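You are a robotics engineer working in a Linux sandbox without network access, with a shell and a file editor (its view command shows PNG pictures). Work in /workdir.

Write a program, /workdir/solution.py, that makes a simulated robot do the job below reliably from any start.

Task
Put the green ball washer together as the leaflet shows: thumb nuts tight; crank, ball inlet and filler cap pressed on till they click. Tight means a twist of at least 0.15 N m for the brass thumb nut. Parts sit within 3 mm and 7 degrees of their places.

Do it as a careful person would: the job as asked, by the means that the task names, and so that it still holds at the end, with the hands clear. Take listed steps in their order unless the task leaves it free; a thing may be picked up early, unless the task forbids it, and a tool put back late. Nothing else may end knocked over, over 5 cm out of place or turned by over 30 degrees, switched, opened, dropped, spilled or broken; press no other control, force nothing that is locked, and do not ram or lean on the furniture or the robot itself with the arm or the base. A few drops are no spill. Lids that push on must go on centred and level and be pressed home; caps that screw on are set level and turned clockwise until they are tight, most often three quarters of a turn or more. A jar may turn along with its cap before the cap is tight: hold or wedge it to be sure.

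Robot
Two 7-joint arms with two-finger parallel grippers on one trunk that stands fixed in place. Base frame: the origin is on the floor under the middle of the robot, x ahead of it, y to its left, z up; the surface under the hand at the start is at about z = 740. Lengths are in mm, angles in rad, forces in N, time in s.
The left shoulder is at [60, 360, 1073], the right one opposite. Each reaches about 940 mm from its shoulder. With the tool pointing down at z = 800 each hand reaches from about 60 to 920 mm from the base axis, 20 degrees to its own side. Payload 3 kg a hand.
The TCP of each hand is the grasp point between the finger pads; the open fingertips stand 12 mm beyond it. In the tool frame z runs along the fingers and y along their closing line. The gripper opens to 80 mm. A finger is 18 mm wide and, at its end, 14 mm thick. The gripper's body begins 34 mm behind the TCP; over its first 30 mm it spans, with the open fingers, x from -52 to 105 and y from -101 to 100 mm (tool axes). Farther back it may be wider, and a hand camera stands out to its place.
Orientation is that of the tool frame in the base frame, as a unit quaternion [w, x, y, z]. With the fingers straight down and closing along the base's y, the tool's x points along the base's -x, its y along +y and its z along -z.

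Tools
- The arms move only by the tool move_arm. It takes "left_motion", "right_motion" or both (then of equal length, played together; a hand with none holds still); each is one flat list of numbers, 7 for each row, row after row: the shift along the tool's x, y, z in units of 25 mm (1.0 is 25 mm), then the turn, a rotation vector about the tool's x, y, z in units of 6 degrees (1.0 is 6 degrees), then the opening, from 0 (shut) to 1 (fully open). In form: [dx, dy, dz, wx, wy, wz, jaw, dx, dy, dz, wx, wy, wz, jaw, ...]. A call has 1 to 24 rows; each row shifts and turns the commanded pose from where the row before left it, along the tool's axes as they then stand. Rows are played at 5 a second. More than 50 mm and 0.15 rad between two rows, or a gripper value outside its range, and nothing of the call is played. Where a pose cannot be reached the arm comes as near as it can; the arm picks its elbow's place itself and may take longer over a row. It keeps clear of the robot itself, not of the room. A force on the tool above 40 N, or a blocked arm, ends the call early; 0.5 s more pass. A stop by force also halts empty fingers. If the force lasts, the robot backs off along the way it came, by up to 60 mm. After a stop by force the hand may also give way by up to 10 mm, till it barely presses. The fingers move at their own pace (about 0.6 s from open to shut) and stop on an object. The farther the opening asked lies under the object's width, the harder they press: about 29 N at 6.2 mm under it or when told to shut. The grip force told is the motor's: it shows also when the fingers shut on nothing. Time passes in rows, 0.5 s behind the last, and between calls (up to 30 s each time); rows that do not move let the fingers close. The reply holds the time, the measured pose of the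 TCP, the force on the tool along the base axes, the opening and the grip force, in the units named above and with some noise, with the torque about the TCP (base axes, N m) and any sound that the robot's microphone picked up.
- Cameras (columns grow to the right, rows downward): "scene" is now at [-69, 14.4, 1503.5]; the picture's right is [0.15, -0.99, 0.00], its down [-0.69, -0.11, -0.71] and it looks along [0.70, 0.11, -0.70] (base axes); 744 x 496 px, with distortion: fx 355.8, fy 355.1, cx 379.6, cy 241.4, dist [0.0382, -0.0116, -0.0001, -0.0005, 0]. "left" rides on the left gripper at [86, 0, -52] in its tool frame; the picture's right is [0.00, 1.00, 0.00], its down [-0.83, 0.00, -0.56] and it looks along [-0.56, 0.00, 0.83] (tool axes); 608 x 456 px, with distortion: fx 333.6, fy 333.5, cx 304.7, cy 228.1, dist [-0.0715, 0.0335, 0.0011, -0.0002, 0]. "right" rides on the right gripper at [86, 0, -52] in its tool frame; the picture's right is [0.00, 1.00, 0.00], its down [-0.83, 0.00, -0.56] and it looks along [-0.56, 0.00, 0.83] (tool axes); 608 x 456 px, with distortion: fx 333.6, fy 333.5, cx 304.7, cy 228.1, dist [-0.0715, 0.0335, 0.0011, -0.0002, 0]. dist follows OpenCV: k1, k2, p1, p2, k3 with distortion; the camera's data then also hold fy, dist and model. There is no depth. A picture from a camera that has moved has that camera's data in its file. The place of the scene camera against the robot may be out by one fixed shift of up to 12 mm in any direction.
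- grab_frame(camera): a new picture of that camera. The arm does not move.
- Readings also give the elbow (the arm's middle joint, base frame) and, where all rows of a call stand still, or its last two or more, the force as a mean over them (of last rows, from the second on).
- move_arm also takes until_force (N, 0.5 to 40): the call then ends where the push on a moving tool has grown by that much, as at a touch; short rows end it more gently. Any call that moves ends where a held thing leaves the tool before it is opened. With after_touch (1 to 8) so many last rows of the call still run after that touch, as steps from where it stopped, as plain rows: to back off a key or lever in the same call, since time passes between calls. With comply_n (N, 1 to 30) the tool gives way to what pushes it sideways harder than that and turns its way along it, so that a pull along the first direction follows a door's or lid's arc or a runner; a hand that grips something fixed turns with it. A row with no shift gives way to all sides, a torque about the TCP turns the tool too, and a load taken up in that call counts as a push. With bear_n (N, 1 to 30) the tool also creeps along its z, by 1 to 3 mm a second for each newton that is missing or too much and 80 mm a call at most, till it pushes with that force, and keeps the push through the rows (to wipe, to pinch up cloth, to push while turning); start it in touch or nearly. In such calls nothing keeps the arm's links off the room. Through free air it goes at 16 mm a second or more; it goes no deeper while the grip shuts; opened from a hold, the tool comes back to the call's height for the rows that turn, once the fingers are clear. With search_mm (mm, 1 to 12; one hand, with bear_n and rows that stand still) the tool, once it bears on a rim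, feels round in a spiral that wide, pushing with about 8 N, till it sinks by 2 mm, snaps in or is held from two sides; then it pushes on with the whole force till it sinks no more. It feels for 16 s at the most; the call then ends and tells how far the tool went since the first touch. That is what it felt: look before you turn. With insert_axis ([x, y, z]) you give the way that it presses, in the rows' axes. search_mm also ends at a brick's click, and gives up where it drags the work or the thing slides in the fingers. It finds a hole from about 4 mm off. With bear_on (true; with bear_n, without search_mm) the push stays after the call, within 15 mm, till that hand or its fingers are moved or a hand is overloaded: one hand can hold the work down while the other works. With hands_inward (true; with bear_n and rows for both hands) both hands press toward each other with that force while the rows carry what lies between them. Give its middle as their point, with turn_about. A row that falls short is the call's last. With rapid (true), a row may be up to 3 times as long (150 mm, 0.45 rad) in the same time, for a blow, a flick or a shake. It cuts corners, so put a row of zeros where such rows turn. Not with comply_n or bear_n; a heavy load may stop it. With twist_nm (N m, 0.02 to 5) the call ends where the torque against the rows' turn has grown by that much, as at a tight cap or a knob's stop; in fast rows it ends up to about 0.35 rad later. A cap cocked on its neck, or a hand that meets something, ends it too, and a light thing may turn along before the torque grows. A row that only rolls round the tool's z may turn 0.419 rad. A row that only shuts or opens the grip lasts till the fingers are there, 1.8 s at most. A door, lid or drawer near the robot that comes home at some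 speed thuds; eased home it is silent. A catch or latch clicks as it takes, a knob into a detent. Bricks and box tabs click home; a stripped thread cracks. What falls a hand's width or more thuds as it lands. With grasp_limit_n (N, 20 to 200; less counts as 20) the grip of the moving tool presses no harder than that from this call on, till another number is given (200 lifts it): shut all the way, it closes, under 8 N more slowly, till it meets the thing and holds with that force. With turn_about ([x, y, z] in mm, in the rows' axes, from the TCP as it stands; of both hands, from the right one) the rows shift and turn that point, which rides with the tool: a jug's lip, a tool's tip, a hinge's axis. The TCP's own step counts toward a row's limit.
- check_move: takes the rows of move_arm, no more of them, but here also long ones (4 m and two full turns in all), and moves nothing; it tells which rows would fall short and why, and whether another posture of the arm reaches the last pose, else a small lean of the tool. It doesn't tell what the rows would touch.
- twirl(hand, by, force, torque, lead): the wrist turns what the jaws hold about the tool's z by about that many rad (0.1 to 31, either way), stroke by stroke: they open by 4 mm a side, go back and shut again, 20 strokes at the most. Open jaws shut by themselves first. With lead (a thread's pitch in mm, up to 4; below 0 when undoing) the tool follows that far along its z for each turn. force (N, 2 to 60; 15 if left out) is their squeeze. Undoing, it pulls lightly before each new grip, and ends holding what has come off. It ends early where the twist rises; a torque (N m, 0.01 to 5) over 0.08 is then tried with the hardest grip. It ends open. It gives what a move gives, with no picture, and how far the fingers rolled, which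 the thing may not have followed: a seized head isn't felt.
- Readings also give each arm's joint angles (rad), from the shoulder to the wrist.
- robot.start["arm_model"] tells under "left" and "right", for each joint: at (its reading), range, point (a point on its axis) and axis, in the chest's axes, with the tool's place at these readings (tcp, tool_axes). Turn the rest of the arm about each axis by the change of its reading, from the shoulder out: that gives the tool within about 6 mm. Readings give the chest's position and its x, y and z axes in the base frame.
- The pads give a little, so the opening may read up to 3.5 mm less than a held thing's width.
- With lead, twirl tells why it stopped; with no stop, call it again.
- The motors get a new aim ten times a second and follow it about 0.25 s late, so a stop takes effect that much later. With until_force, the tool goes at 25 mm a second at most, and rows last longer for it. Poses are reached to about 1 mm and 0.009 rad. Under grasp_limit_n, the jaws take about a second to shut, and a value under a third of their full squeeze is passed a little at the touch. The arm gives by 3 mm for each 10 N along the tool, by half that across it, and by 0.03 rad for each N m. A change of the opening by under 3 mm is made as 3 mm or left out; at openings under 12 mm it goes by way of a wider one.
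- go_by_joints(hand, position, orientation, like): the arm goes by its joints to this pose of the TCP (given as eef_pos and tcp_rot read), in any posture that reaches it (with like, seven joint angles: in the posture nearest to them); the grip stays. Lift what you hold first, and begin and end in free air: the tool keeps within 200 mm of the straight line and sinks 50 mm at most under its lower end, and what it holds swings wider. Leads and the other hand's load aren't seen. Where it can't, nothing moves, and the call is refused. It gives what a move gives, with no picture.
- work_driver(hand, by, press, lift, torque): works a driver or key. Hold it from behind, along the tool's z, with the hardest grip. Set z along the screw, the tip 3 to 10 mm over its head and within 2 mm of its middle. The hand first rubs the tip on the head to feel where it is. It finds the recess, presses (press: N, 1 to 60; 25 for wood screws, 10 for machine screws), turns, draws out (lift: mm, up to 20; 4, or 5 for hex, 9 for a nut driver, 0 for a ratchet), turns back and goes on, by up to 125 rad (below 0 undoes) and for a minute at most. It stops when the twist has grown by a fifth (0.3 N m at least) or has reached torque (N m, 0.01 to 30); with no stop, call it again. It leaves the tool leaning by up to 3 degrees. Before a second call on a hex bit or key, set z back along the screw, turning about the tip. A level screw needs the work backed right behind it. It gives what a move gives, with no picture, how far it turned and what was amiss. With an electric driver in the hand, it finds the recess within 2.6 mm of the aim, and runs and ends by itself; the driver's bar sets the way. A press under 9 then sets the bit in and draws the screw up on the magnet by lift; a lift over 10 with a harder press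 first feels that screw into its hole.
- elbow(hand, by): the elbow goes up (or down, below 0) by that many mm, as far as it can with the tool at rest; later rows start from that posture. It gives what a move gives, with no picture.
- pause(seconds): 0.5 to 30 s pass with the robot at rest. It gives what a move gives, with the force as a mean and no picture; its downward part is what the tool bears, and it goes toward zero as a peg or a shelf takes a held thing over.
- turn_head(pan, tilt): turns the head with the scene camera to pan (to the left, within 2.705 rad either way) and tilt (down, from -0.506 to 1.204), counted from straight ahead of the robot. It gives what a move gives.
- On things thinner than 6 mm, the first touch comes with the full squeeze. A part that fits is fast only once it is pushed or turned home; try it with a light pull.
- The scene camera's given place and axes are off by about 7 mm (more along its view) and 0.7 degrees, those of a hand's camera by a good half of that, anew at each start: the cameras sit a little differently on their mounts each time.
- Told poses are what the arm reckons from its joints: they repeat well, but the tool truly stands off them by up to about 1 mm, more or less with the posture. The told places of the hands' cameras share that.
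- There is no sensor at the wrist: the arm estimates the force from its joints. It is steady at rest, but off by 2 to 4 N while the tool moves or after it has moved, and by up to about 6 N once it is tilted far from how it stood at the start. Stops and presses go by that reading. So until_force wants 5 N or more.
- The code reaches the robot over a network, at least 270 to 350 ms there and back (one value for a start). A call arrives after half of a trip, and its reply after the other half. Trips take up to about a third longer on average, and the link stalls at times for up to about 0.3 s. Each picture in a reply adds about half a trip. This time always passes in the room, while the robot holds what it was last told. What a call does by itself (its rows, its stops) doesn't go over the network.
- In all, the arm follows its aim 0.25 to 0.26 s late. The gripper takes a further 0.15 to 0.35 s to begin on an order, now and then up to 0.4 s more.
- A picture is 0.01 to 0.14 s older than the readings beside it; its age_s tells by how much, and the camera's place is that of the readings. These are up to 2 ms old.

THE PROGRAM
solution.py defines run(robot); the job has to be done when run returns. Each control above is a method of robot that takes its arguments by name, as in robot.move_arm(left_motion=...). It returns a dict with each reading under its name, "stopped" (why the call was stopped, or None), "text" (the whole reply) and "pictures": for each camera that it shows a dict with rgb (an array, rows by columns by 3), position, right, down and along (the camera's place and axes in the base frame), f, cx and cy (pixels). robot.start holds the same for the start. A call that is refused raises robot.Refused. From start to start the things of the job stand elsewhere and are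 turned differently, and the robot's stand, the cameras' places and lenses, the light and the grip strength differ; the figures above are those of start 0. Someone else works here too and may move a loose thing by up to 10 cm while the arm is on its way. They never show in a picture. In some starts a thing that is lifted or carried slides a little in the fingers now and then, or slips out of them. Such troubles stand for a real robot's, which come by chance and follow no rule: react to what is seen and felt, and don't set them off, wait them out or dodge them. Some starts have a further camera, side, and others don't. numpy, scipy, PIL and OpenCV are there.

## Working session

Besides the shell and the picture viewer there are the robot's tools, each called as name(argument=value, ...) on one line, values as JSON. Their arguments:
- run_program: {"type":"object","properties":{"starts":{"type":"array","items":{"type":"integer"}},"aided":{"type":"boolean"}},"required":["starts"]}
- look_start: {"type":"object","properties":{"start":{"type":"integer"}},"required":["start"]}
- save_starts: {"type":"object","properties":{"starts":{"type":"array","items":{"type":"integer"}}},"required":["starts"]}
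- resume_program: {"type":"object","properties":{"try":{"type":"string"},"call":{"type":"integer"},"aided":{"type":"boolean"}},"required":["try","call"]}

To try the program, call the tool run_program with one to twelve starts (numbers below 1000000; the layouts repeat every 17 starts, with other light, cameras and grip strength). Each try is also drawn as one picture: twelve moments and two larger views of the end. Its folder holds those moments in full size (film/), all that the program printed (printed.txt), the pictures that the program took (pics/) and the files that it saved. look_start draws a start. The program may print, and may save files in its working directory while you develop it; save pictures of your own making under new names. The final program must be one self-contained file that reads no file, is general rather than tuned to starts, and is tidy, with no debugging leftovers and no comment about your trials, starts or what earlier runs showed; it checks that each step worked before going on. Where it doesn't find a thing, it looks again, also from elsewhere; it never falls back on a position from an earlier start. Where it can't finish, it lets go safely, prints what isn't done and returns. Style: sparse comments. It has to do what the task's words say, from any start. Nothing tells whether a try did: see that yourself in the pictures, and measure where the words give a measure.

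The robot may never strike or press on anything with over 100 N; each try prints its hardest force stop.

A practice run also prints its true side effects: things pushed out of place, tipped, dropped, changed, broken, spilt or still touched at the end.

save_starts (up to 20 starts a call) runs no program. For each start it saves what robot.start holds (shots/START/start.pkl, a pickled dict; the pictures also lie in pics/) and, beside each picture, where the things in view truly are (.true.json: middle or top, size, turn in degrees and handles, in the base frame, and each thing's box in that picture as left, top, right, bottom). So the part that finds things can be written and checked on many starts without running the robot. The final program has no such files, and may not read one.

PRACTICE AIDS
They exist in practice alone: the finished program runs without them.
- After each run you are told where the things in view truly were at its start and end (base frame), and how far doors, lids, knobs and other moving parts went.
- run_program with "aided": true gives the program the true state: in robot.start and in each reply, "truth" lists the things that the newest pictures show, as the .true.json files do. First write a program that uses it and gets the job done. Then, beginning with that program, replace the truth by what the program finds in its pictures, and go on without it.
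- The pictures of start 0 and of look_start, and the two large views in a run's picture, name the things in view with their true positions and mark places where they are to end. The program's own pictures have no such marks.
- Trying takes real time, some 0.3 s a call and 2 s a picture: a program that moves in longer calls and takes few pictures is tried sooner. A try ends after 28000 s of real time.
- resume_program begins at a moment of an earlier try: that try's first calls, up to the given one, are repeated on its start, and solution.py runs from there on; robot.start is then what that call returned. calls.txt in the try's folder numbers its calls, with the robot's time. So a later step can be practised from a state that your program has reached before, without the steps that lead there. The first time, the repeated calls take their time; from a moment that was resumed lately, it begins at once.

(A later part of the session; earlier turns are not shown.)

```bash
cd /workdir; cat src/a_geom.py src/b_models.py
```

```text
"""Assembles the green ball washer with two arms and their hand cameras."""
import re
from collections import Counter, namedtuple
from functools import cached_property, lru_cache

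import cv2
import numpy as np
from scipy.optimize import least_squares
from scipy.spatial import Delaunay, cKDTree
from scipy.spatial.distance import cdist
from scipy.spatial.transform import Rotation

X, Y, Z = np.eye(3)
inv = np.linalg.inv
rad = np.radians


# ---------------------------------------------------------------- poses

def unit(v):
    return v / np.maximum(np.linalg.norm(v, axis=-1, keepdims=True), 1e-9)


def shift(x=0.0, y=0.0, z=0.0):
    T = np.eye(4)
    T[:3, 3] = x, y, z
    return T


def turn(vector):
    T = np.eye(4)
    T[:3, :3] = cv2.Rodrigues(np.asarray(vector, float))[0]
    return T


def rx(deg):
    return turn(X * rad(deg))


def ry(deg):
    return turn(Y * rad(deg))


def rz(deg):
    return turn(Z * rad(deg))


def twist(v):
    """A small motion: three shifts in mm, then a rotation vector in degrees."""
    return shift(*v[:3]) @ turn(rad(v[3:6]))


def twists(*axes):
    """All small motions made of the values given for each of the six numbers."""
    v = np.stack(np.meshgrid(*axes, indexing='ij'), -1).reshape(-1, 6).astype(float)
    T = np.tile(np.eye(4), (len(v), 1, 1))
    T[:, :3, :3], T[:, :3, 3] = Rotation.from_rotvec(rad(v[:, 3:])).as_matrix(), v[:, :3]
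    return T


def spread(most, step):
    return np.arange(-round(most / step), round(most / step) + 1) * step


def pose_of(position, axes):
    u, _, vt = np.linalg.svd(np.asarray(axes, float))
    T = shift(*position)
    T[:3, :3] = u @ vt
    return T


def distance(A, B):
    return np.linalg.norm(A[:3, 3] - B[:3, 3])


def rotvec(T):
    return Rotation.from_matrix(T[:3, :3]).as_rotvec()


def angle(A, B):
    return np.degrees(np.linalg.norm(rotvec(inv(A) @ B)))


def apply(T, points):
    return points @ T[:3, :3].T + T[:3, 3]


def placed(T, position):
    T = T.copy()
    T[:3, 3] = position
    return T


def between(A, B, part):
    return placed(A @ turn(rotvec(inv(A) @ B) * part), A[:3, 3] + (B[:3, 3] - A[:3, 3]) * part)


def heading(T):
    return np.degrees(np.arctan2(T[1, 0] - T[0, 1], T[0, 0] + T[1, 1]))


DOWN = ry(180)
ALONG_X = np.array([[0, 0, 1, 0], [1, 0, 0, 0], [0, 1, 0, 0], [0, 0, 0, 1.0]])
ALONG_Y = np.array([[1, 0, 0, 0], [0, 0, 1, 0], [0, 1, 0, 0], [0, 0, 0, 1.0]])


# ---------------------------------------------------------------- solids

def arc(x, y, radius, start=0.0, stop=360.0, count=24, closed=False):
    a = rad(np.linspace(start, stop, count, endpoint=closed))
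    return np.c_[x + radius * np.cos(a), y + radius * np.sin(a)]


class Solid:
    """A union of convex prisms, with points sampled on its edges and its skin."""

    def __init__(self, step=2.0, bevel=0.3):
        self.step, self.bevel = step, bevel
        self.hulls, self.bounds, self.colours, self.prints, self.lines, self.patches = ([] for _ in range(6))

    def add_edge(self, T, a, b, n1, n2, radius, kind=0):
        count = max(1, round(np.linalg.norm(b - a) / self.step))
        points = apply(T, a + np.outer((np.arange(count) + 0.5) / count, b - a))
        rest = np.r_[(np.array([unit(b - a), n1, n2]) @ T[:3, :3].T).ravel(), radius, kind]
        self.lines.append(np.c_[points, np.tile(rest, (count, 1))])

    def prism(self, outline, low, high, colour, T=np.eye(4), bevel=None, edges=True):
        bevel = self.bevel if bevel is None else bevel
        a = np.c_[np.array(outline, float), np.zeros(len(outline))]
        if np.cross(a, np.roll(a, -1, 0))[:, 2].sum() < 0:
            a = a[::-1]
        b = np.roll(a, -1, 0)
        out = unit(np.cross(b - a, Z))
        normals = np.r_[out, [Z, -Z]] @ T[:3, :3].T
        offsets = np.r_[(out * a).sum(1), high, -low] + normals @ T[:3, 3]
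        self.hulls.append((normals, offsets))
        self.bounds.append(apply(T, np.r_[a + low * Z, a + high * Z]))
        self.colours.append(colour)
        levels = np.linspace(low, high, max(2, round((high - low) / self.step)) * 2 + 1)[1::2]
        for i in range(len(a)):
            count = max(1, round(np.linalg.norm(b[i] - a[i]) / self.step))
            row = a[i] + np.outer((np.arange(count) + 0.5) / count, b[i] - a[i])
            self.add_skin(T, (row[:, None] + levels[:, None] * Z).reshape(-1, 3), out[i], colour)
            if edges:
                self.add_edge(T, a[i] + high * Z, b[i] + high * Z, out[i], Z, bevel)
                self.add_edge(T, a[i] + low * Z, b[i] + low * Z, out[i], -Z, bevel)
                smooth = out[i] @ out[i - 1] > 0.9
                self.add_edge(T, a[i] + low * Z, a[i] + high * Z, out[i - 1], out[i], bevel, kind=smooth)
        axes = [np.linspace(p, q, max(1, round((q - p) / self.step)) * 2 + 1)[1::2]
                for p, q in zip(a.min(0), a.max(0))]
        grid = np.stack(np.meshgrid(*axes), -1).reshape(-1, 3)
        grid = grid[(grid @ out.T < (out * a).sum(1)).all(1)]
        self.add_skin(T, grid + high * Z, Z, colour)
        self.add_skin(T, grid + low * Z, -Z, colour)

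    def add_skin(self, T, points, normal, colour):
        self.patches.append(np.c_[apply(T, points), np.tile(np.r_[T[:3, :3] @ normal, colour], (len(points), 1))])

    def box(self, x0, x1, y0, y1, z0, z1, colour, **how):
        self.prism([(x0, y0), (x1, y0), (x1, y1), (x0, y1)], z0, z1, colour, **how)

    def rod(self, x, y, radius, low, high, colour, **how):
        self.prism(arc(x, y, radius * 1.003, count=28), low, high, colour, **how)

    def tube(self, inner, outer, low, high, colour):
        a, b = arc(0, 0, inner * 1.002, count=32), arc(0, 0, outer * 1.002, count=32)
        for i in range(32):
            self.prism([a[i], b[i], b[i - 1], a[i - 1]], low, high, colour, edges=False)
            for ring, sign in ((a, -1), (b, 1)):
                p, q, r = np.c_[ring[[i - 2, i - 1, i]], np.zeros(3)]
                before, out = sign * unit(p + q), sign * unit(q + r)
                self.add_edge(np.eye(4), q + high * Z, r + high * Z, out, Z, self.bevel)
                self.add_edge(np.eye(4), q + low * Z, r + low * Z, out, -Z, self.bevel)
                if sign > 0:
                    self.add_edge(np.eye(4), q + low * Z, q + high * Z, before, out, self.bevel, kind=1)

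    def mark(self, outline, level, T=np.eye(4), side=1, colour=None):
        """An outline on a flat face: the rim of a hole or the border of a print."""
        a = np.c_[np.array(outline, float), np.full(len(outline), level)]
        for p, q in zip(a, np.roll(a, -1, 0)):
            self.add_edge(T, p, q, side * Z, side * Z, 0.0, kind=2)
        if colour:
            self.prints.append((apply(T, a), side * T[:3, 2], colour))

    def depth(self, points):
        """About how far points lie outside the solid; negative inside."""
        return np.maximum.reduceat(points @ self.normals.T - self.offsets, self.first, axis=1).min(1)

    def finish(self):
        self.normals = np.concatenate([h[0] for h in self.hulls]).astype(np.float32)
        self.offsets = np.concatenate([h[1] for h in self.hulls]).astype(np.float32)
        self.first = np.cumsum([0] + [len(h[1]) for h in self.hulls[:-1]])
        self.corners = np.concatenate(self.bounds)
        self.cuts = np.cumsum([len(b) for b in self.bounds])[:-1]
        self.middle = (self.corners.min(0) + self.corners.max(0)) / 2
        self.radius = np.linalg.norm(self.corners - self.middle, axis=1).max()
        e = np.concatenate(self.lines or [np.zeros((0, 14))])
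        p, n1, n2 = e[:, :3], e[:, 6:9], e[:, 9:12]
        free = self.depth(p + 0.02 * (n1 + n2)) > 0
        for a, b in ((n1, n2), (n2, n1)):
            free &= self.depth(p + 0.02 * a - 0.1 * unit(b - a * (a * b).sum(1, keepdims=True))) > 0
        self.edges = e[free | (e[:, 13] == 2)]
        skin = np.concatenate(self.patches)
        self.skin = skin[self.depth(skin[:, :3] + 0.1 * skin[:, 3:6]) > 0]
        cloud = np.r_[self.edges[:, :3], self.skin[:, :3]]
        self.cloud = cloud[np.unique(np.floor(cloud / 3.5), axis=0, return_index=True)[1]].astype(np.float32)
        return self

    def hides(self, eye, points):
        """Which points the solid covers as seen from the eye."""
        near = (self.normals @ eye - self.offsets).astype(np.float32)
        rate = (points - eye).astype(np.float32) @ self.normals.T
        rate[np.abs(rate) < 1e-6] = 1e-6
        at = -near / rate
        enter = np.maximum.reduceat(np.where(rate < 0, at, 0), self.first, axis=1)
        leave = np.minimum.reduceat(np.where(rate > 0, at, 1), self.first, axis=1)
        return (enter < leave).any(1)

    def seen_edges(self, eye):
        """Visible edge points, their directions, and how rounded they look (0 for outlines and marks)."""
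        e = self.edges
        f1, f2 = (((eye - e[:, :3]) * e[:, k:k + 3]).sum(1) > 0 for k in (6, 9))
        rim = f1 != f2
        keep = rim | (f1 & (e[:, 13] != 1))
        e, rim = e[keep], rim[keep]
        p, along, n1, n2, radius = e[:, :3], e[:, 3:6], e[:, 6:9], e[:, 9:12], e[:, 12:13]
        side = unit(np.cross(along, eye - p))
        out = np.where(rim[:, None], side * np.sign((side * (n1 + n2)).sum(1, keepdims=True)), unit(n1 + n2))
        free = ~self.hides(eye, p + 0.1 * out + 0.3 * unit(eye - p))
        p = p + radius * (out - (n1 + n2) / (1 + (n1 * n2).sum(1, keepdims=True)))
        return p[free], along[free], np.where(rim, 0, radius[:, 0])[free]

    def seen_skin(self, eye, most=400):
        s = self.skin[(unit(eye - self.skin[:, :3]) * self.skin[:, 3:6]).sum(1) > 0.15]
        s = s[np.linspace(0, len(s) - 1, min(most, len(s))).astype(int)]
        return s[~self.hides(eye, s[:, :3] + 0.2 * s[:, 3:6])]

# ---------------------------------------------------------------- shapes, in mm: x away from the robot, y left, z up

TABLE, GREEN, BLUE, YELLOW, RED, BLACK, PALE, WOOD, SLATE = range(9)


def make_tub():
    s = Solid(4.0, 0.2)
    s.box(-97.8, 97.8, -71.5, 71.5, 0, 8.5, GREEN, bevel=2)
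    for a in (1, -1):
        s.box(a * 85, a * 90, -55, 55, 8.5, 99, GREEN, bevel=1)
        s.box(a * 70, a * 85, -30, 30, 8.5, 37.2, GREEN, bevel=1.5)
        wall = sorted((a * 50, a * 55))
        s.box(-12.2, 12.2, *wall, 8.5, 51, GREEN)
        for b in (1, -1):
            s.prism([(b * 12.2, 8.5), (b * 85, 8.5), (b * 85, 99), (b * 14.2, 99), (b * 12.2, 97)], *wall, GREEN, ALONG_Y)
            s.box(b * 66, b * 84, a * 55, a * 72, 83, 97.5, GREEN, bevel=1.5)
            s.rod(b * 75, a * 63, 3, 97.5, 116, PALE, bevel=1)
            s.box(a * 76.6, a * 85, b * 25.7, b * 30, 37.2, 75, GREEN)
            s.box(a * 76.6, a * 78.6, b * 20.7, b * 25.7, 37.2, 75, GREEN)
    s.mark([(-30.3, 35), (30.3, 35), (30.3, 86), (-30.3, 86)], -90.2, ALONG_X, side=-1, colour=YELLOW)
    return s.finish()


def make_bearing(height, colour, level):
    s = Solid(1.5, 0.3)
    groove = arc(0, 0, 5.6, 0, 180, 7, closed=True)
    for (x0, z0), (x1, z1) in zip(groove, groove[1:]):
        s.prism([(x0, level(z0)), (x1, level(z1)), (x1, level(height)), (x0, level(height))], -6.9, 6.9, colour, ALONG_Y)
    for a in (1, -1):
        s.box(a * 5.6, a * 11.5, -6.9, 6.9, 0, height, colour)
        for b in (1, -1):
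            s.box(a * 11.5, a * 16.8, b * 3.1, b * 6.9, 0, height, colour)
    return s.finish()


def make_pad():
    s = Solid(2.0, 0.4)
    s.box(-2, 2, -25, 25, 0, 60, SLATE)
    s.box(-16, -2, -18.3, 18.3, 1.2, 45.4, BLUE, bevel=1)
    return s.finish()


def make_roller():
    s = Solid(2.0, 0.3)
    for low, high in ((-81.5, -22), (22, 61)):
        s.rod(0, 0, 5, low, high, PALE, T=ALONG_Y)
    for y in (42.3, -42.3, -66.3):
        s.rod(0, 0, 8, y - 2.1, y + 2.1, PALE, T=ALONG_Y)
    s.rod(0, 0, 25.7, -22, 22, PALE, T=ALONG_Y, bevel=1.5)
    return s.finish()


def make_crank():
    s = Solid(1.5, 0.5)
    s.rod(0, 0, 10, -16, 0, PALE, T=ALONG_Y)
    plate = np.r_[arc(6, 5.6, 4, 0, 90, 5, True), arc(-6, 5.6, 4, 90, 180, 5, True), arc(0, -42, 10, 180, 360, 13, True)]
    s.prism(plate, -20.4, -16, PALE, ALONG_Y)
    s.rod(0, -42, 8.3, -24.4, -20.4, RED, T=ALONG_Y, edges=False)
    s.rod(0, -42, 9.7, -54.3, -24.4, RED, T=ALONG_Y, bevel=1.6)
    s.mark(arc(0, 0, 5.25), 0, ALONG_Y)
    return s.finish()


def make_lid():
    s = Solid(3.0, 0.5)
    corners = ((1, 1, 0), (-1, 1, 90), (-1, -1, 180), (1, -1, 270))
    s.prism(np.concatenate([arc(a * 83, b * 66, 8, t, t + 90, 5, True) for a, b, t in corners]), 0, 5, GREEN)
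    s.box(-1, 13, -35.3, 35.3, 5, 25, GREEN)
    s.mark([(3.6, -30.5), (8.3, -30.5), (8.3, 30.5), (3.6, 30.5)], 25)
    s.mark(arc(-47, 0, 25.3, count=48), 5)
    s.mark(arc(55, 0, 10.7), 5)
    for a, b, _ in corners:
        s.mark(arc(a * 75, b * 63, 3.6, count=12), 5)
    return s.finish()


def make_nut():
    s = Solid(1.5, 1.2)
    s.rod(0, 0, 11, 0, 12, YELLOW)
    s.mark(arc(0, 0, 3.5, count=14), 12)
    s.mark(arc(0, 0, 3.5, count=14), 0, side=-1)
    return s.finish()


def make_inlet():
    s = Solid(3.0, 0.5)
    s.tube(26.3, 29, 7, 31, YELLOW)
    s.tube(22, 24.8, 0, 7, YELLOW)
    return s.finish()


def make_cap():
    s = Solid(1.5, 2.0)
    s.rod(0, 0, 15, 7, 20, BLUE)
    s.rod(0, 0, 10, 0, 7, BLUE)
    return s.finish()


def make_sign():
    s = Solid(2.0, 0.4)
    s.box(-2, 2, -30, 30, 0, 70, PALE)
    s.mark([(3.5, 44.4), (-18.1, 54), (3.5, 63.4)], -2.1, ALONG_X, side=-1, colour=RED)
    return s.finish()


def make_rest(colour, *boxes):
    s = Solid(4.0)
    for box in boxes:
        s.box(*box, colour, edges=False)
    return s.finish()


def make_leaflet():
    s = Solid(8.0)
    s.box(0, 4, -210, 210, 0, 302, PALE, T=ry(25), edges=False)
    s.mark([(-210, 0), (210, 0), (210, 302), (-210, 302)], 0, ry(25) @ ALONG_X, side=-1)
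    return s.finish()


def make_finger():
    """What a finger may hide, with y counted from its pad's face."""
    s = Solid(8.0)
    s.box(-10.8, 10.8, -0.5, 15, -6.3, 10.3, BLACK, edges=False)
    s.prism([(7, -5), (16, -5), (30, -22), (30, -36), (8, -36)], -11.5, 11.5, BLACK, ALONG_X, edges=False)
    return s.finish()


def make_finger_marks():
    """The sharp edges of the open fingers' dark pads, as the hand's camera sees them."""
    s = Solid(0.7)
    s.box(-1, 1, -1, 1, 200, 201, BLACK, edges=False)
    for side in (1, -1):
        for a, b in (((-9.6, 43, -5), (-9.6, 47.5, -5)), ((9.6, 42.5, 9), (9.6, 47.5, 9)),
                     ((9.6, 48.85, -3), (9.6, 48.85, 7)), ((-7.6, 48.85, -5), (7.6, 48.85, -5))):
            s.add_edge(np.eye(4), np.multiply(a, (1, side, 1)), np.multiply(b, (1, side, 1)), X, X, 0.0, kind=2)
    return s.finish()




class Hand:
    """The room that a gripper with its camera, and what it holds, takes up."""

    def __init__(self, opening, load=None):
        plain, half = np.eye(4), opening / 2
        boxes = [(plain, (-20.5, -102, -104), (20.5, 102, -34)), (plain, (-32, -36, -104), (32, 36, -48)),
                 (plain, (-53, -16, -82), (-20, 16, -44)), (plain, (28, -13, -106), (95, 13, -70)),
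                 (shift(86, 0, -52) @ ry(-34), (-14, -16, -38), (14, 16, -9)),
                 (plain, (-26, -93, -142), (26, 0, -104)), (plain, (-11, 0, -122), (11, 96, -104))]
        boxes += [(rz(yaw), (-45, -19, -160), (45, 19, -104)) for yaw in (0, 45, 90, 135)]
        for side in (plain, rz(180)):
            boxes += [(side, (-9.5, half, -6), (9.5, half + 14, 12)), (side, (-10.5, half, -16), (10.5, half + 21, -6)),
                      (side, (-10.5, half, -34), (10.5, half + 27, -16))]
        if load:
            boxes.append((load[1], load[0].corners.min(0), load[0].corners.max(0)))
        frames = [T @ shift(*np.add(low, high) / 2) for T, low, high in boxes]
        self.halves = np.float32([np.subtract(high, low) / 2 for _, low, high in boxes])
        self.axes = np.concatenate([T[:3, :3] for T in frames], 1).astype(np.float32)
        self.offsets = np.concatenate([T[:3, 3] @ T[:3, :3] for T in frames]).astype(np.float32)
        signs = np.array(list(np.ndindex(2, 2, 2))) * 2 - 1
        self.corners = np.concatenate([apply(T, signs * h) for T, h in zip(frames, self.halves)])

    def clearance(self, T, cloud, level, most=25.0):
        """The gap between the hand at T and the points of a cloud or the table."""
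        points = apply(inv(T).astype(np.float32), cloud)
        points = points[((points > self.corners.min(0) - most) & (points < self.corners.max(0) + most)).all(1)]
        beyond = np.abs(points @ self.axes - self.offsets).reshape(len(points), len(self.halves), 3) - self.halves
        gap = np.sqrt(np.square(np.maximum(beyond, 0)).sum(2).min(initial=most ** 2))
        return min(gap, 2 * (apply(T, self.corners)[:, 2].min() - level))


@lru_cache(None)
def bare_hand(opening):
    return Hand(min(80, opening))
```

```bash
cd /workdir; cat src/c_vision.py src/d_kit.py
```

```text
# ---------------------------------------------------------------- pictures

def blur(image, sigma):
    return cv2.GaussianBlur(image, (0, 0), sigma)


def disc(radius):
    return cv2.getStructuringElement(cv2.MORPH_ELLIPSE, (2 * round(radius) + 1,) * 2)


class View:
    """One picture with its lens and the pose of its camera."""

    def __init__(self, picture, level=740.0):
        self.rgb = np.asarray(picture['rgb'])[..., :3]
        self.size = np.array(self.rgb.shape[1::-1])
        self.focal = np.array([picture['f'], picture.get('fy', picture['f'])])
        self.centre = np.array([picture['cx'], picture['cy']])
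        self.lens = np.array(picture.get('dist', np.zeros(5)), float)
        self.pose = self.told = pose_of(picture['position'], np.transpose([picture[k] for k in ('right', 'down', 'along')]))
        self.level = level
        self.blockers = []
        tone = self.rgb.astype(np.float32)
        self.tone = blur(tone * np.float32(120 / np.percentile(tone, 70)), 0.6)

    def local(self, T):
        return inv(self.pose) @ T

    def project(self, points):
        """Pixels of points given in the camera's axes."""
        n = points[..., :2] / np.maximum(points[..., 2:], 1.0)
        x, y = n[..., 0], n[..., 1]
        k1, k2, p1, p2, k3 = self.lens
        r = np.minimum(x * x + y * y, 2.0)
        skew = np.stack([2 * p1 * x * y + p2 * (r + 2 * x * x), p1 * (r + 2 * y * y) + 2 * p2 * x * y], -1)
        pixels = (n * (1 + r * (k1 + r * (k2 + r * k3)))[..., None] + skew) * self.focal + self.centre
        return np.clip(pixels, -9000, 9000)

    def pixels(self, points):
        return self.project(apply(inv(self.pose), points))

    def on_level(self, pixels, z):
        K = np.array([[self.focal[0], 0, self.centre[0]], [0, self.focal[1], self.centre[1]], [0, 0, 1]])
        n = cv2.undistortPoints(np.asarray(pixels, float).reshape(-1, 1, 2), K, self.lens).reshape(-1, 2)
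        rays = np.c_[n, np.ones(len(n))] @ self.pose[:3, :3].T
        return self.pose[:3, 3] + rays * (z - self.pose[2, 3]) / np.minimum(rays[:, 2:], -1e-3)

    def shows(self, points, but=None):
        """Which points in the camera's axes lie in the picture with nothing known in front of them."""
        uv = self.project(points)
        ok = (points[:, 2] > 20) & (uv > 3).all(1) & (uv < self.size - 4).all(1)
        rays = unit(points)
        for owner, solid, T in self.blockers:
            if owner is not but:
                middle = apply(T, solid.middle)
                near = ok & (np.linalg.norm(np.cross(rays, middle), axis=1) < solid.radius)
                if near.any():
                    back = inv(T)
                    ok[near] = ~solid.hides(back[:3, 3], apply(back, points[near]))
        return ok

    def paint(self, canvas, solid, T, colour=None, origin=(0, 0), zoom=1.0):
        """Draws a solid at T in the camera's axes, far pieces first."""
        points = apply(T, solid.corners)
        uv = np.round((self.project(points) - origin) * zoom * 8).astype(np.int32)
        pieces = zip(np.split(points, solid.cuts), np.split(uv, solid.cuts), solid.colours)
        for piece, corners, own in sorted(pieces, key=lambda p: -np.linalg.norm(p[0], axis=1).min()):
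            if piece[:, 2].max() > 20:
                cv2.fillConvexPoly(canvas, cv2.convexHull(corners), colour or own, shift=3)
        for outline, normal, own in solid.prints:
            if (inv(T)[:3, 3] - outline[0]) @ normal > 0:
                corners = np.round((self.project(apply(T, outline)) - origin) * zoom * 8).astype(np.int32)
                cv2.fillConvexPoly(canvas, corners, colour or own, shift=3)
        return canvas

    def sample(self, image, pixels):
        uv = np.ascontiguousarray(pixels, np.float32).reshape(len(pixels), -1, 2)
        values = cv2.remap(image, uv, None, cv2.INTER_LINEAR, borderMode=cv2.BORDER_REPLICATE)
        return values.reshape(pixels.shape[:-1] + image.shape[2:])

    @cached_property
    def colours(self):
        """The colour class of each pixel, judged against the table top near it."""
        log = np.log(blur(self.tone, 0.7) + 8)
        look = np.dstack([log[..., 0] - log[..., 1], log[..., 2] - log[..., 1], log.mean(2)])
        coarse = cv2.resize(look, None, fx=0.125, fy=0.125, interpolation=cv2.INTER_AREA)
        grid = np.mgrid[:coarse.shape[0], :coarse.shape[1]][::-1].reshape(2, -1).T * 8 + 3.5
        ground = self.on_level(grid, self.level).reshape(coarse.shape)
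        bare = (np.abs(ground[..., 0] - 700) < 200) & (np.abs(ground[..., 1] - 80) < 520)
        bare &= (np.abs(coarse[..., :2] - (0.04, -0.12)) < 0.22).all(2) & (coarse[..., 2] > 4.2)
        table = np.float32([0.06, -0.13, 4.8])
        for band in (1.0, 0.1, 0.05):
            bare &= (np.abs(coarse - table) < (band, band, 5 * band)).all(2)
            table = np.median(coarse[bare], 0) if bare.sum() > 20 else table
        weight = bare[..., None].astype(np.float32)
        nearby = blur((coarse - table) * weight, 3) / (blur(weight, 3)[..., None] + 0.02)
        red, blue, light = np.moveaxis(look - table - cv2.resize(nearby, tuple(self.size)), 2, 0)
        slope = np.hypot(*np.gradient(look[..., 2]))
        scale = self.focal[0] / max(self.pose[2, 3] - self.level, 100)
        odd = ((light > 0.1) | (blue > 0.055) | (slope > 0.045)).astype(np.uint8)
        odd = cv2.erode(cv2.morphologyEx(odd, cv2.MORPH_CLOSE, disc(2.5 * scale)), disc(1))
        dark = cv2.morphologyEx((light < -0.62).astype(np.uint8), cv2.MORPH_OPEN, disc(1.2 * scale))
        classes = np.where(odd, PALE, TABLE).astype(np.uint8)
        classes[(blue < -0.13) & (red > 0.06)] = WOOD
        classes[(dark > 0) & (blue > -0.1)] = BLACK
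        classes[(blue < -0.42) & (red > -0.2)] = YELLOW
        classes[red < -0.3] = GREEN
        classes[(blue > 0.4) & (red < -0.25)] = BLUE
        classes[(red > 0.45) & (blue > -0.3)] = RED
        return classes

    @cached_property
    def grain(self):
        """The direction of the edge at each pixel as a doubled angle, its length telling how clear it is."""
        down, right = np.gradient(blur(self.tone, 0.5), axis=(0, 1))
        xx, yy, xy = (right * right).sum(2), (down * down).sum(2), (right * down).sum(2)
        power = xx + yy
        return np.dstack([xx - yy, 2 * xy]) / (power + 4 * np.sqrt(power) + 6)[..., None]

    def find_edges(self, pixels, normals, reach):
        """Offset along each normal to the likeliest edge in reach, and how clear that edge is."""
        steps = np.arange(-reach - 1.5, reach + 1.6, 0.5)
        line = pixels[:, None] + steps[:, None] * normals[:, None]
        across = normals[:, None, ::-1] * (1.2, -1.2)
        profile = sum(self.sample(self.tone, line + k * across) for k in (-1, 0, 1)) / 3
        slope = np.linalg.norm(profile[:, 4:] - profile[:, :-4], axis=2) / 2
        left, mid, right = slope[:, :-2], slope[:, 1:-1], slope[:, 2:]
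        steps = steps[3:-3]
        score = ((mid >= left) & (mid > right)) * mid / (mid + 12) * np.exp(-(steps / reach) ** 2)
        row, best = np.arange(len(mid)), score.argmax(1)
        left, mid, right = left[row, best], mid[row, best], right[row, best]
        offset = steps[best] + 0.25 * np.clip((right - left) / np.maximum(2 * mid - left - right, 1e-6), -1, 1)
        return offset, (score[row, best] > 0) * mid ** 2 / (mid ** 2 + 25)


def edge_scores(view, owner, solid, poses):
    """How well each of many like poses, in the camera's axes, lays the solid's edges along the picture's."""
    T = poses[len(poses) // 2]
    points, along, rounding = solid.seen_edges(inv(T)[:3, 3])
    keep = np.flatnonzero(view.shows(apply(T, points), owner))
    if len(keep) < 8:
        return 1e-6 * (np.arange(len(poses)) == len(poses) // 2)
    keep = keep[np.linspace(0, len(keep) - 1, min(len(keep), 130)).astype(int)]
    uv, ahead = (view.project(p @ poses[:, :3, :3].transpose(0, 2, 1) + poses[:, None, :3, 3])
                 for p in (points[keep], points[keep] + 0.2 * along[keep]))
    x, y = np.moveaxis(unit(ahead - uv), 2, 0)
    grain, weight = view.sample(view.grain, uv), np.where(rounding[keep], 0.5, 1)
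    return (grain[..., 0] * (y * y - x * x) - grain[..., 1] * 2 * x * y) @ weight / weight.sum()


def match_edges(view, owner, solid, T, reach):
    """Pairs the visible edges of a solid, at T in the camera's axes, with edges in the picture."""
    points, along, rounding = solid.seen_edges(inv(T)[:3, 3])
    keep = view.shows(apply(T, points), owner)
    points, along, rounding, outline = points[keep], along[keep], rounding[keep], rounding[keep] == 0
    uv = view.project(apply(T, points))
    direction = view.project(apply(T, points + 0.2 * along)) - uv
    normals = unit(direction)[:, ::-1] * (1, -1)
    if len(points) == 0:
        return points, uv, normals, np.zeros(0), np.zeros(0)
    offset, clear = view.find_edges(uv, normals, reach)
    spacing = np.linalg.norm(direction, axis=1) * solid.step / 0.2
    weight = np.minimum(1, spacing / 2.5) / (1 + (rounding * view.focal[0] / apply(T, points)[:, 2]) ** 4)
    pairs = cKDTree(uv).query_pairs(reach + 1.5 + np.median(spacing) / 2, output_type='ndarray')
    a, b = np.r_[pairs, pairs[:, ::-1]].T
    gap = ((uv[b] - uv[a]) * normals[a]).sum(1)
    twin = (np.abs((normals[a] * normals[b]).sum(1)) > 0.9) & (np.abs(gap) < reach + 1.5)
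    twin &= np.linalg.norm(np.cross(points[b] - points[a], along[a]), axis=1) > 1.2
    a, b, gap = a[twin], b[twin], gap[twin]
    # Edges that lie this close merge: the picture's edge may be anywhere between them.
    low, high = np.zeros((2, len(uv)))
    np.minimum.at(low, a, gap)
    np.maximum.at(high, a, gap)
    offset = offset - 0.8 * np.clip(offset, np.maximum(low, -3), np.minimum(high, 3))
    weight[a] *= 0.6
    weight[a[outline[b] & ~outline[a]]] *= 0.15
    return points, uv + offset[:, None] * normals, normals, clear, weight


def fit_edges(sightings, slack, reaches=(6, 4, 2.5, 2), start=None):
    """Fits x so that each (view, owner, solid, pose(x) in the camera's axes) lies on the picture's edges.

    slack is how far each number of x may be from zero. Returns x and, for each sighting,
    the share of its edges that were found in place.
    """
    slack = np.asarray(slack, float)
    x = np.zeros(len(slack)) if start is None else np.array(start, float)
    for reach in reaches:
        matches = [match_edges(view, owner, solid, pose(x), reach) for view, owner, solid, pose in sightings]
        clear, weight = (np.concatenate([m[k] for m in matches]) for k in (3, 4))

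        def misses(x):
            return np.concatenate([((s[0].project(apply(s[3](x), m[0])) - m[1]) * m[2]).sum(1)
                                   for s, m in zip(sightings, matches)])

        miss = misses(x)
        J = np.stack([(misses(x + 0.01 * e) - miss) / 0.01 for e in np.eye(len(x))], 1)
        step = np.zeros(len(x))
        for scale in (0.8, 0.5, 0.3, 0.25, 0.25):
            w = clear * weight / (1 + ((miss + J @ step) / (scale * reach)) ** 2) ** 2
            step = -np.linalg.solve((J.T * w) @ J + np.diag(slack ** -2), (J.T * w) @ miss + x / slack ** 2)
        x = x + step
    hits = weight * np.minimum(1, 2 * clear) * (np.abs(miss + J @ step) < 1.0)
    ends = np.cumsum([len(m[3]) for m in matches])[:-1]
    return x, [h.sum() / (w.sum() + 2) for h, w in zip(np.split(hits, ends), np.split(weight, ends))]


def fit_pose(view, thing, T, slack, reaches=(4, 2.5, 2), about=None):
    """Fits a thing near T in the camera's axes, moving it along the axes of a frame (its own at its middle if none)."""
    solid = thing.kind.solid
    about = T @ shift(*solid.middle) if about is None else about
    rest = inv(about) @ T
    x, (share,) = fit_edges([(view, thing, solid, lambda x: about @ twist(x) @ rest)], slack, reaches)
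    return about @ twist(x) @ rest, share


# ---------------------------------------------------------------- the kit

UPRIGHT = np.eye(4)
HALF_TURN = (UPRIGHT, rz(180))
ROUND = tuple(rz(yaw) for yaw in range(0, 360, 15))

# A way to lie on the table: the part's pose, the colour it is then sought by, and what it rests in.
Stand = namedtuple('Stand', 'pose colour rest')


class Kind:
    """A sort of part: its shape, how it may lie (the usual way first) and how it is held.

    grips are sure enough to fit it with; spare grips only serve to move it or turn it over;
    alike are the turns that leave it looking the same.
    """

    def __init__(self, name, solid, count=0, stands=(), grips=(), spare=(), alike=(UPRIGHT,)):
        self.name, self.solid, self.count = name, solid, count
        self.stands, self.grips, self.spare, self.alike = stands, grips, spare, alike

    @cached_property
    def skewed(self):
        """For each way to lie, grips from all sides that serve to get it into the open."""
        grips = []
        for stand, _, rest in self.stands:
            corners = apply(stand, self.solid.corners)
            for yaw in self.headings(stand, 7.5) if rest is None else ():
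                low, high = (f(corners @ rz(yaw)[:3, :3], 0) for f in (np.min, np.max))
                at, width = inv(stand) @ rz(yaw) @ shift(*(low + high)[:2] / 2), high[1] - low[1]
                grips += [Grip(grip.pose, width, grip.cost + 12, stand[2, :3])
                          for grip in from_above(high[2] / 2 - 4, width, [0], spread(48, 8), at) if width < 68]
        return grips

    def headings(self, pose, step):
        """The headings in which it looks different when it lies like that."""
        up = pose[2, :3]
        return np.arange(0, 360 / sum(up @ T[:3, :3] @ up > 0.999 for T in self.alike), step)

    def spins(self, pose):
        return len(self.headings(pose, 30)) > 1

    def nearest(self, pose, other):
        """Of the poses that look the same as this one, the one nearest to the other."""
        return min((pose @ T for T in self.alike), key=lambda T: angle(T, other))


class Thing:
    """A thing on the table; its state is 'fixed', 'loose', 'held' or 'seated'.

    range is the least distance it was seen from, share the part of its edges last found.
    """

    def __init__(self, kind, pose, state, rest=None):
        self.kind, self.pose, self.state, self.rest = kind, pose, state, rest
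        self.range, self.share = np.inf, 0.0

    @property
    def middle(self):
        return apply(self.pose, self.kind.solid.middle)


class Grip:
    """The tool's pose on a part, the width between the fingers, and how much the grip is shunned.

    In a skewed grip the part may turn as the fingers close; it must lie with a certain side up.
    """

    def __init__(self, pose, width, cost=0.0, up=None):
        self.pose, self.width, self.cost, self.up, self.skewed = pose, width, cost, up, up is not None


class Seat:
    """A part's place on the tub.

    entry is how high above it the part first meets the washer, drop how far it may be left
    to slide by itself, short how far from home it may stop till it is pressed or screwed on,
    press tells whether it must click, asides are the offsets with which to try it in turn,
    and turns are the ways round in which it may sit.
    """

    def __init__(self, name, kind, pose, entry, drop=0.0, short=0.0, press=False, way=Z, asides=(0 * Z,) * 3, turns=None):
        self.name, self.kind, self.pose, self.way, self.asides = name, kind, pose, way, asides
        self.entry, self.drop, self.short, self.press = entry, drop, short, press
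        self.turns = turns or kind.alike
        self.thing = self.arm = None
        self.fast = self.done = False
        self.searches = self.dead_ends = 0


def lying(solid, colour, *turns):
    return [Stand(shift(z=-apply(T, solid.corners)[:, 2].min()) @ T, colour, None) for T in (UPRIGHT, *turns)]


def from_above(floor, width, yaws, tilts=spread(30, 10), at=UPRIGHT, cost=0.0):
    """Grips whose fingertips reach down to a height over a place on the part."""
    return [Grip(at @ shift(z=floor + 12 * np.cos(rad(tilt)) + 9.5 * abs(np.sin(rad(tilt)))) @ rz(yaw) @ ry(-tilt) @ DOWN,
                 width, cost + abs(tilt) / 10) for yaw in yaws for tilt in tilts]


def all_round(solid, width, at):
    """Grips that close along the y of a place on the part, from every side, with the fingertips short of its far faces."""
    corners = apply(inv(at), solid.corners)
    low, high = corners.min(0) + 1.2, corners.max(0) - 1.2
    grips = []
    for side in (quarter + slant for quarter in range(0, 360, 90) for slant in (0, 18, 33, 42, 48, 57, 72)):
        back, across = ry(side)[:3, 2], 9.5 * np.abs(ry(side)[:3, 0])
        tip = np.where(back > 0.5, np.maximum(-8 * back, low + across), -8 * back)
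        tip = np.where(back < -0.5, np.minimum(tip, high - across), tip)
        grips += [Grip(at @ shift(*tip + 12 * back) @ ry(side) @ DOWN @ T, width, 6) for T in HALF_TURN]
    return [grip for grip in grips if bare_hand(width + 9).clearance(grip.pose, solid.cloud, -np.inf) > 2.5]


def pad_kind():
    s = make_pad()
    grips = from_above(46, 50, (0, 180), spread(40, 10)) + from_above(47, 4, (90, -90), cost=4)
    return Kind('brush pad', s, 2, lying(s, BLUE, ry(90), ry(-90)), grips, all_round(s, 50, shift(z=42)))


def bearing_kind(name, s, grips):
    middle = shift(*s.middle)
    spare = all_round(s, 13.8, middle) + all_round(s, 33.6, middle @ rz(90))
    return Kind(name, s, 2, lying(s, s.colours[0], rx(90), rx(180), ry(90)), grips, spare, HALF_TURN)


def round_kind(name, s, count, width, level, grips, turns, alike=ROUND):
    return Kind(name, s, count, lying(s, s.colours[0], *turns), grips, all_round(s, width, shift(z=level)), alike)


def roller_kind():
    s = make_roller()
    return Kind('roller', s, 1, [Stand(shift(z=32), PALE, CRADLE), *lying(s, PALE)],
                [Grip(T @ shift(z=18.5) @ DOWN, 44) for T in HALF_TURN], alike=tuple(ry(spin) for spin in range(0, 360, 10)))


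def crank_kind():
    s = make_crank()
    grips = [grip for side in (90, -90) for grip in from_above(-7, 19.4, (90, -90), spread(20, 10), shift(0, -39.5, -42) @ ry(side))]
    spare = [grip for side in (90, -90) for grip in from_above(-7, 20.4, (0, 180), at=shift(0, -10.2, 0) @ ry(side), cost=6)]
    return Kind('crank', s, 1, lying(s, RED, ry(-90), ry(90))[1:], grips, spare)


def lid_kind():
    s = make_lid()
    grips = from_above(8, 70.6, (0, 180), spread(10, 10), shift(6)) + from_above(8, 14, (90, -90), [0], shift(6))
    return Kind('lid', s, 1, lying(s, GREEN), grips)


def sign_kind():
    s = make_sign()
    grips = from_above(50, 60, (0, 180), spread(40, 10)) + from_above(50, 4, (90, -90), cost=4) + all_round(s, 60, shift(z=48))
    return Kind('sign', s, 1, [Stand(shift(z=5), WOOD, STAND), *lying(s, PALE, ry(90), ry(-90))[1:]], grips)


CRADLE = Kind('cradle', make_rest(WOOD, (-33, 33, -41, 41, 0, 5), (15, 23, -41, 41, 5, 11), (-23, -15, -41, 41, 5, 11)))
STAND = Kind('stand', make_rest(WOOD, (-20, 20, -40, 40, 0, 5), (2.5, 9, -40, 40, 5, 22), (-9, -2.5, -40, 40, 5, 22)))
TUB = Kind('tub', make_tub(), grips=from_above(89, 11, (90, -90), [0], shift(-85)))
LEAFLET = Kind('leaflet', make_leaflet())
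PAD, ROLLER, CRANK, LID, SIGN = pad_kind(), roller_kind(), crank_kind(), lid_kind(), sign_kind()
LOWER = bearing_kind('lower bearing', make_bearing(16, PALE, lambda z: 16 - z),
                     from_above(5, 13.8, [0]) + from_above(3, 33.6, [90]) + from_above(8, 33.6, [90], spread(30, 5), cost=5))
UPPER = bearing_kind('upper bearing', make_bearing(31, BLACK, lambda z: z),
                     from_above(15, 13.8, [0], spread(40, 10)) + from_above(17, 33.6, [90]))
NUT = round_kind('thumb nut', make_nut(), 4, 22, 6,
                 from_above(3, 22, [0], [0]) + from_above(3, 22, [0], (-24, -16, -8, 8, 16, 24), cost=16),
                 [ry(90)], ROUND + tuple(T @ shift(z=12) @ rx(180) for T in ROUND))
INLET = round_kind('ball inlet', make_inlet(), 1, 58, 18, from_above(12, 58, [0], spread(20, 10)), [ry(90), ry(180)])
CAP = round_kind('filler cap', make_cap(), 1, 30, 13, from_above(10, 30, [0]), [ry(90), ry(180)])
PARTS = (LID, ROLLER, SIGN, CRANK, INLET, PAD, CAP, NUT, UPPER, LOWER)
FINGER, FINGER_MARKS = make_finger(), make_finger_marks()


def leaflet_order():
    """The seats in the order of the leaflet's steps."""
    sides = (('right', -1), ('left', 1))
    return [
        *(Seat(f'{end} brush pad', PAD, rz(yaw) @ shift(81.3, 0, 38.5), 62, drop=24) for end, yaw in (('far', 0), ('near', 180))),
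        *(Seat(f'{side} lower bearing', LOWER, shift(-0.4, 52.5 * y, 52), 48, drop=16) for side, y in sides),
        Seat('roller', ROLLER, shift(z=67.4), 38, drop=4, asides=np.outer((0, 1.3, -1.3, 2.5, -2.5), Y)),
        *(Seat(f'{side} upper bearing', UPPER, shift(-0.4, 52.5 * y, 68), 32, drop=10, asides=np.outer((0.5, 1.4, 2.3), y * Y))
          for side, y in sides),
        Seat('crank', CRANK, shift(0, -68.4, 67.4) @ ry(-90), 14, short=6, press=True, way=-Y, turns=(UPRIGHT, ry(180))),
        Seat('lid', LID, shift(z=99.8), 17),
        *(Seat(f'{end} {side} thumb nut', NUT, shift(75 * x, 63 * y, 104.8), 12, short=8.5)
          for end, x in (('near', -1), ('far', 1)) for side, y in sides[::-x]),
        Seat('filler cap', CAP, shift(55, 0, 97.8), 7, short=4, press=True),
        Seat('ball inlet', INLET, shift(-47, 0, 97.8), 7, short=4, press=True),
        Seat('sign', SIGN, shift(5.95, 0, 104.8), 20),
    ]
```

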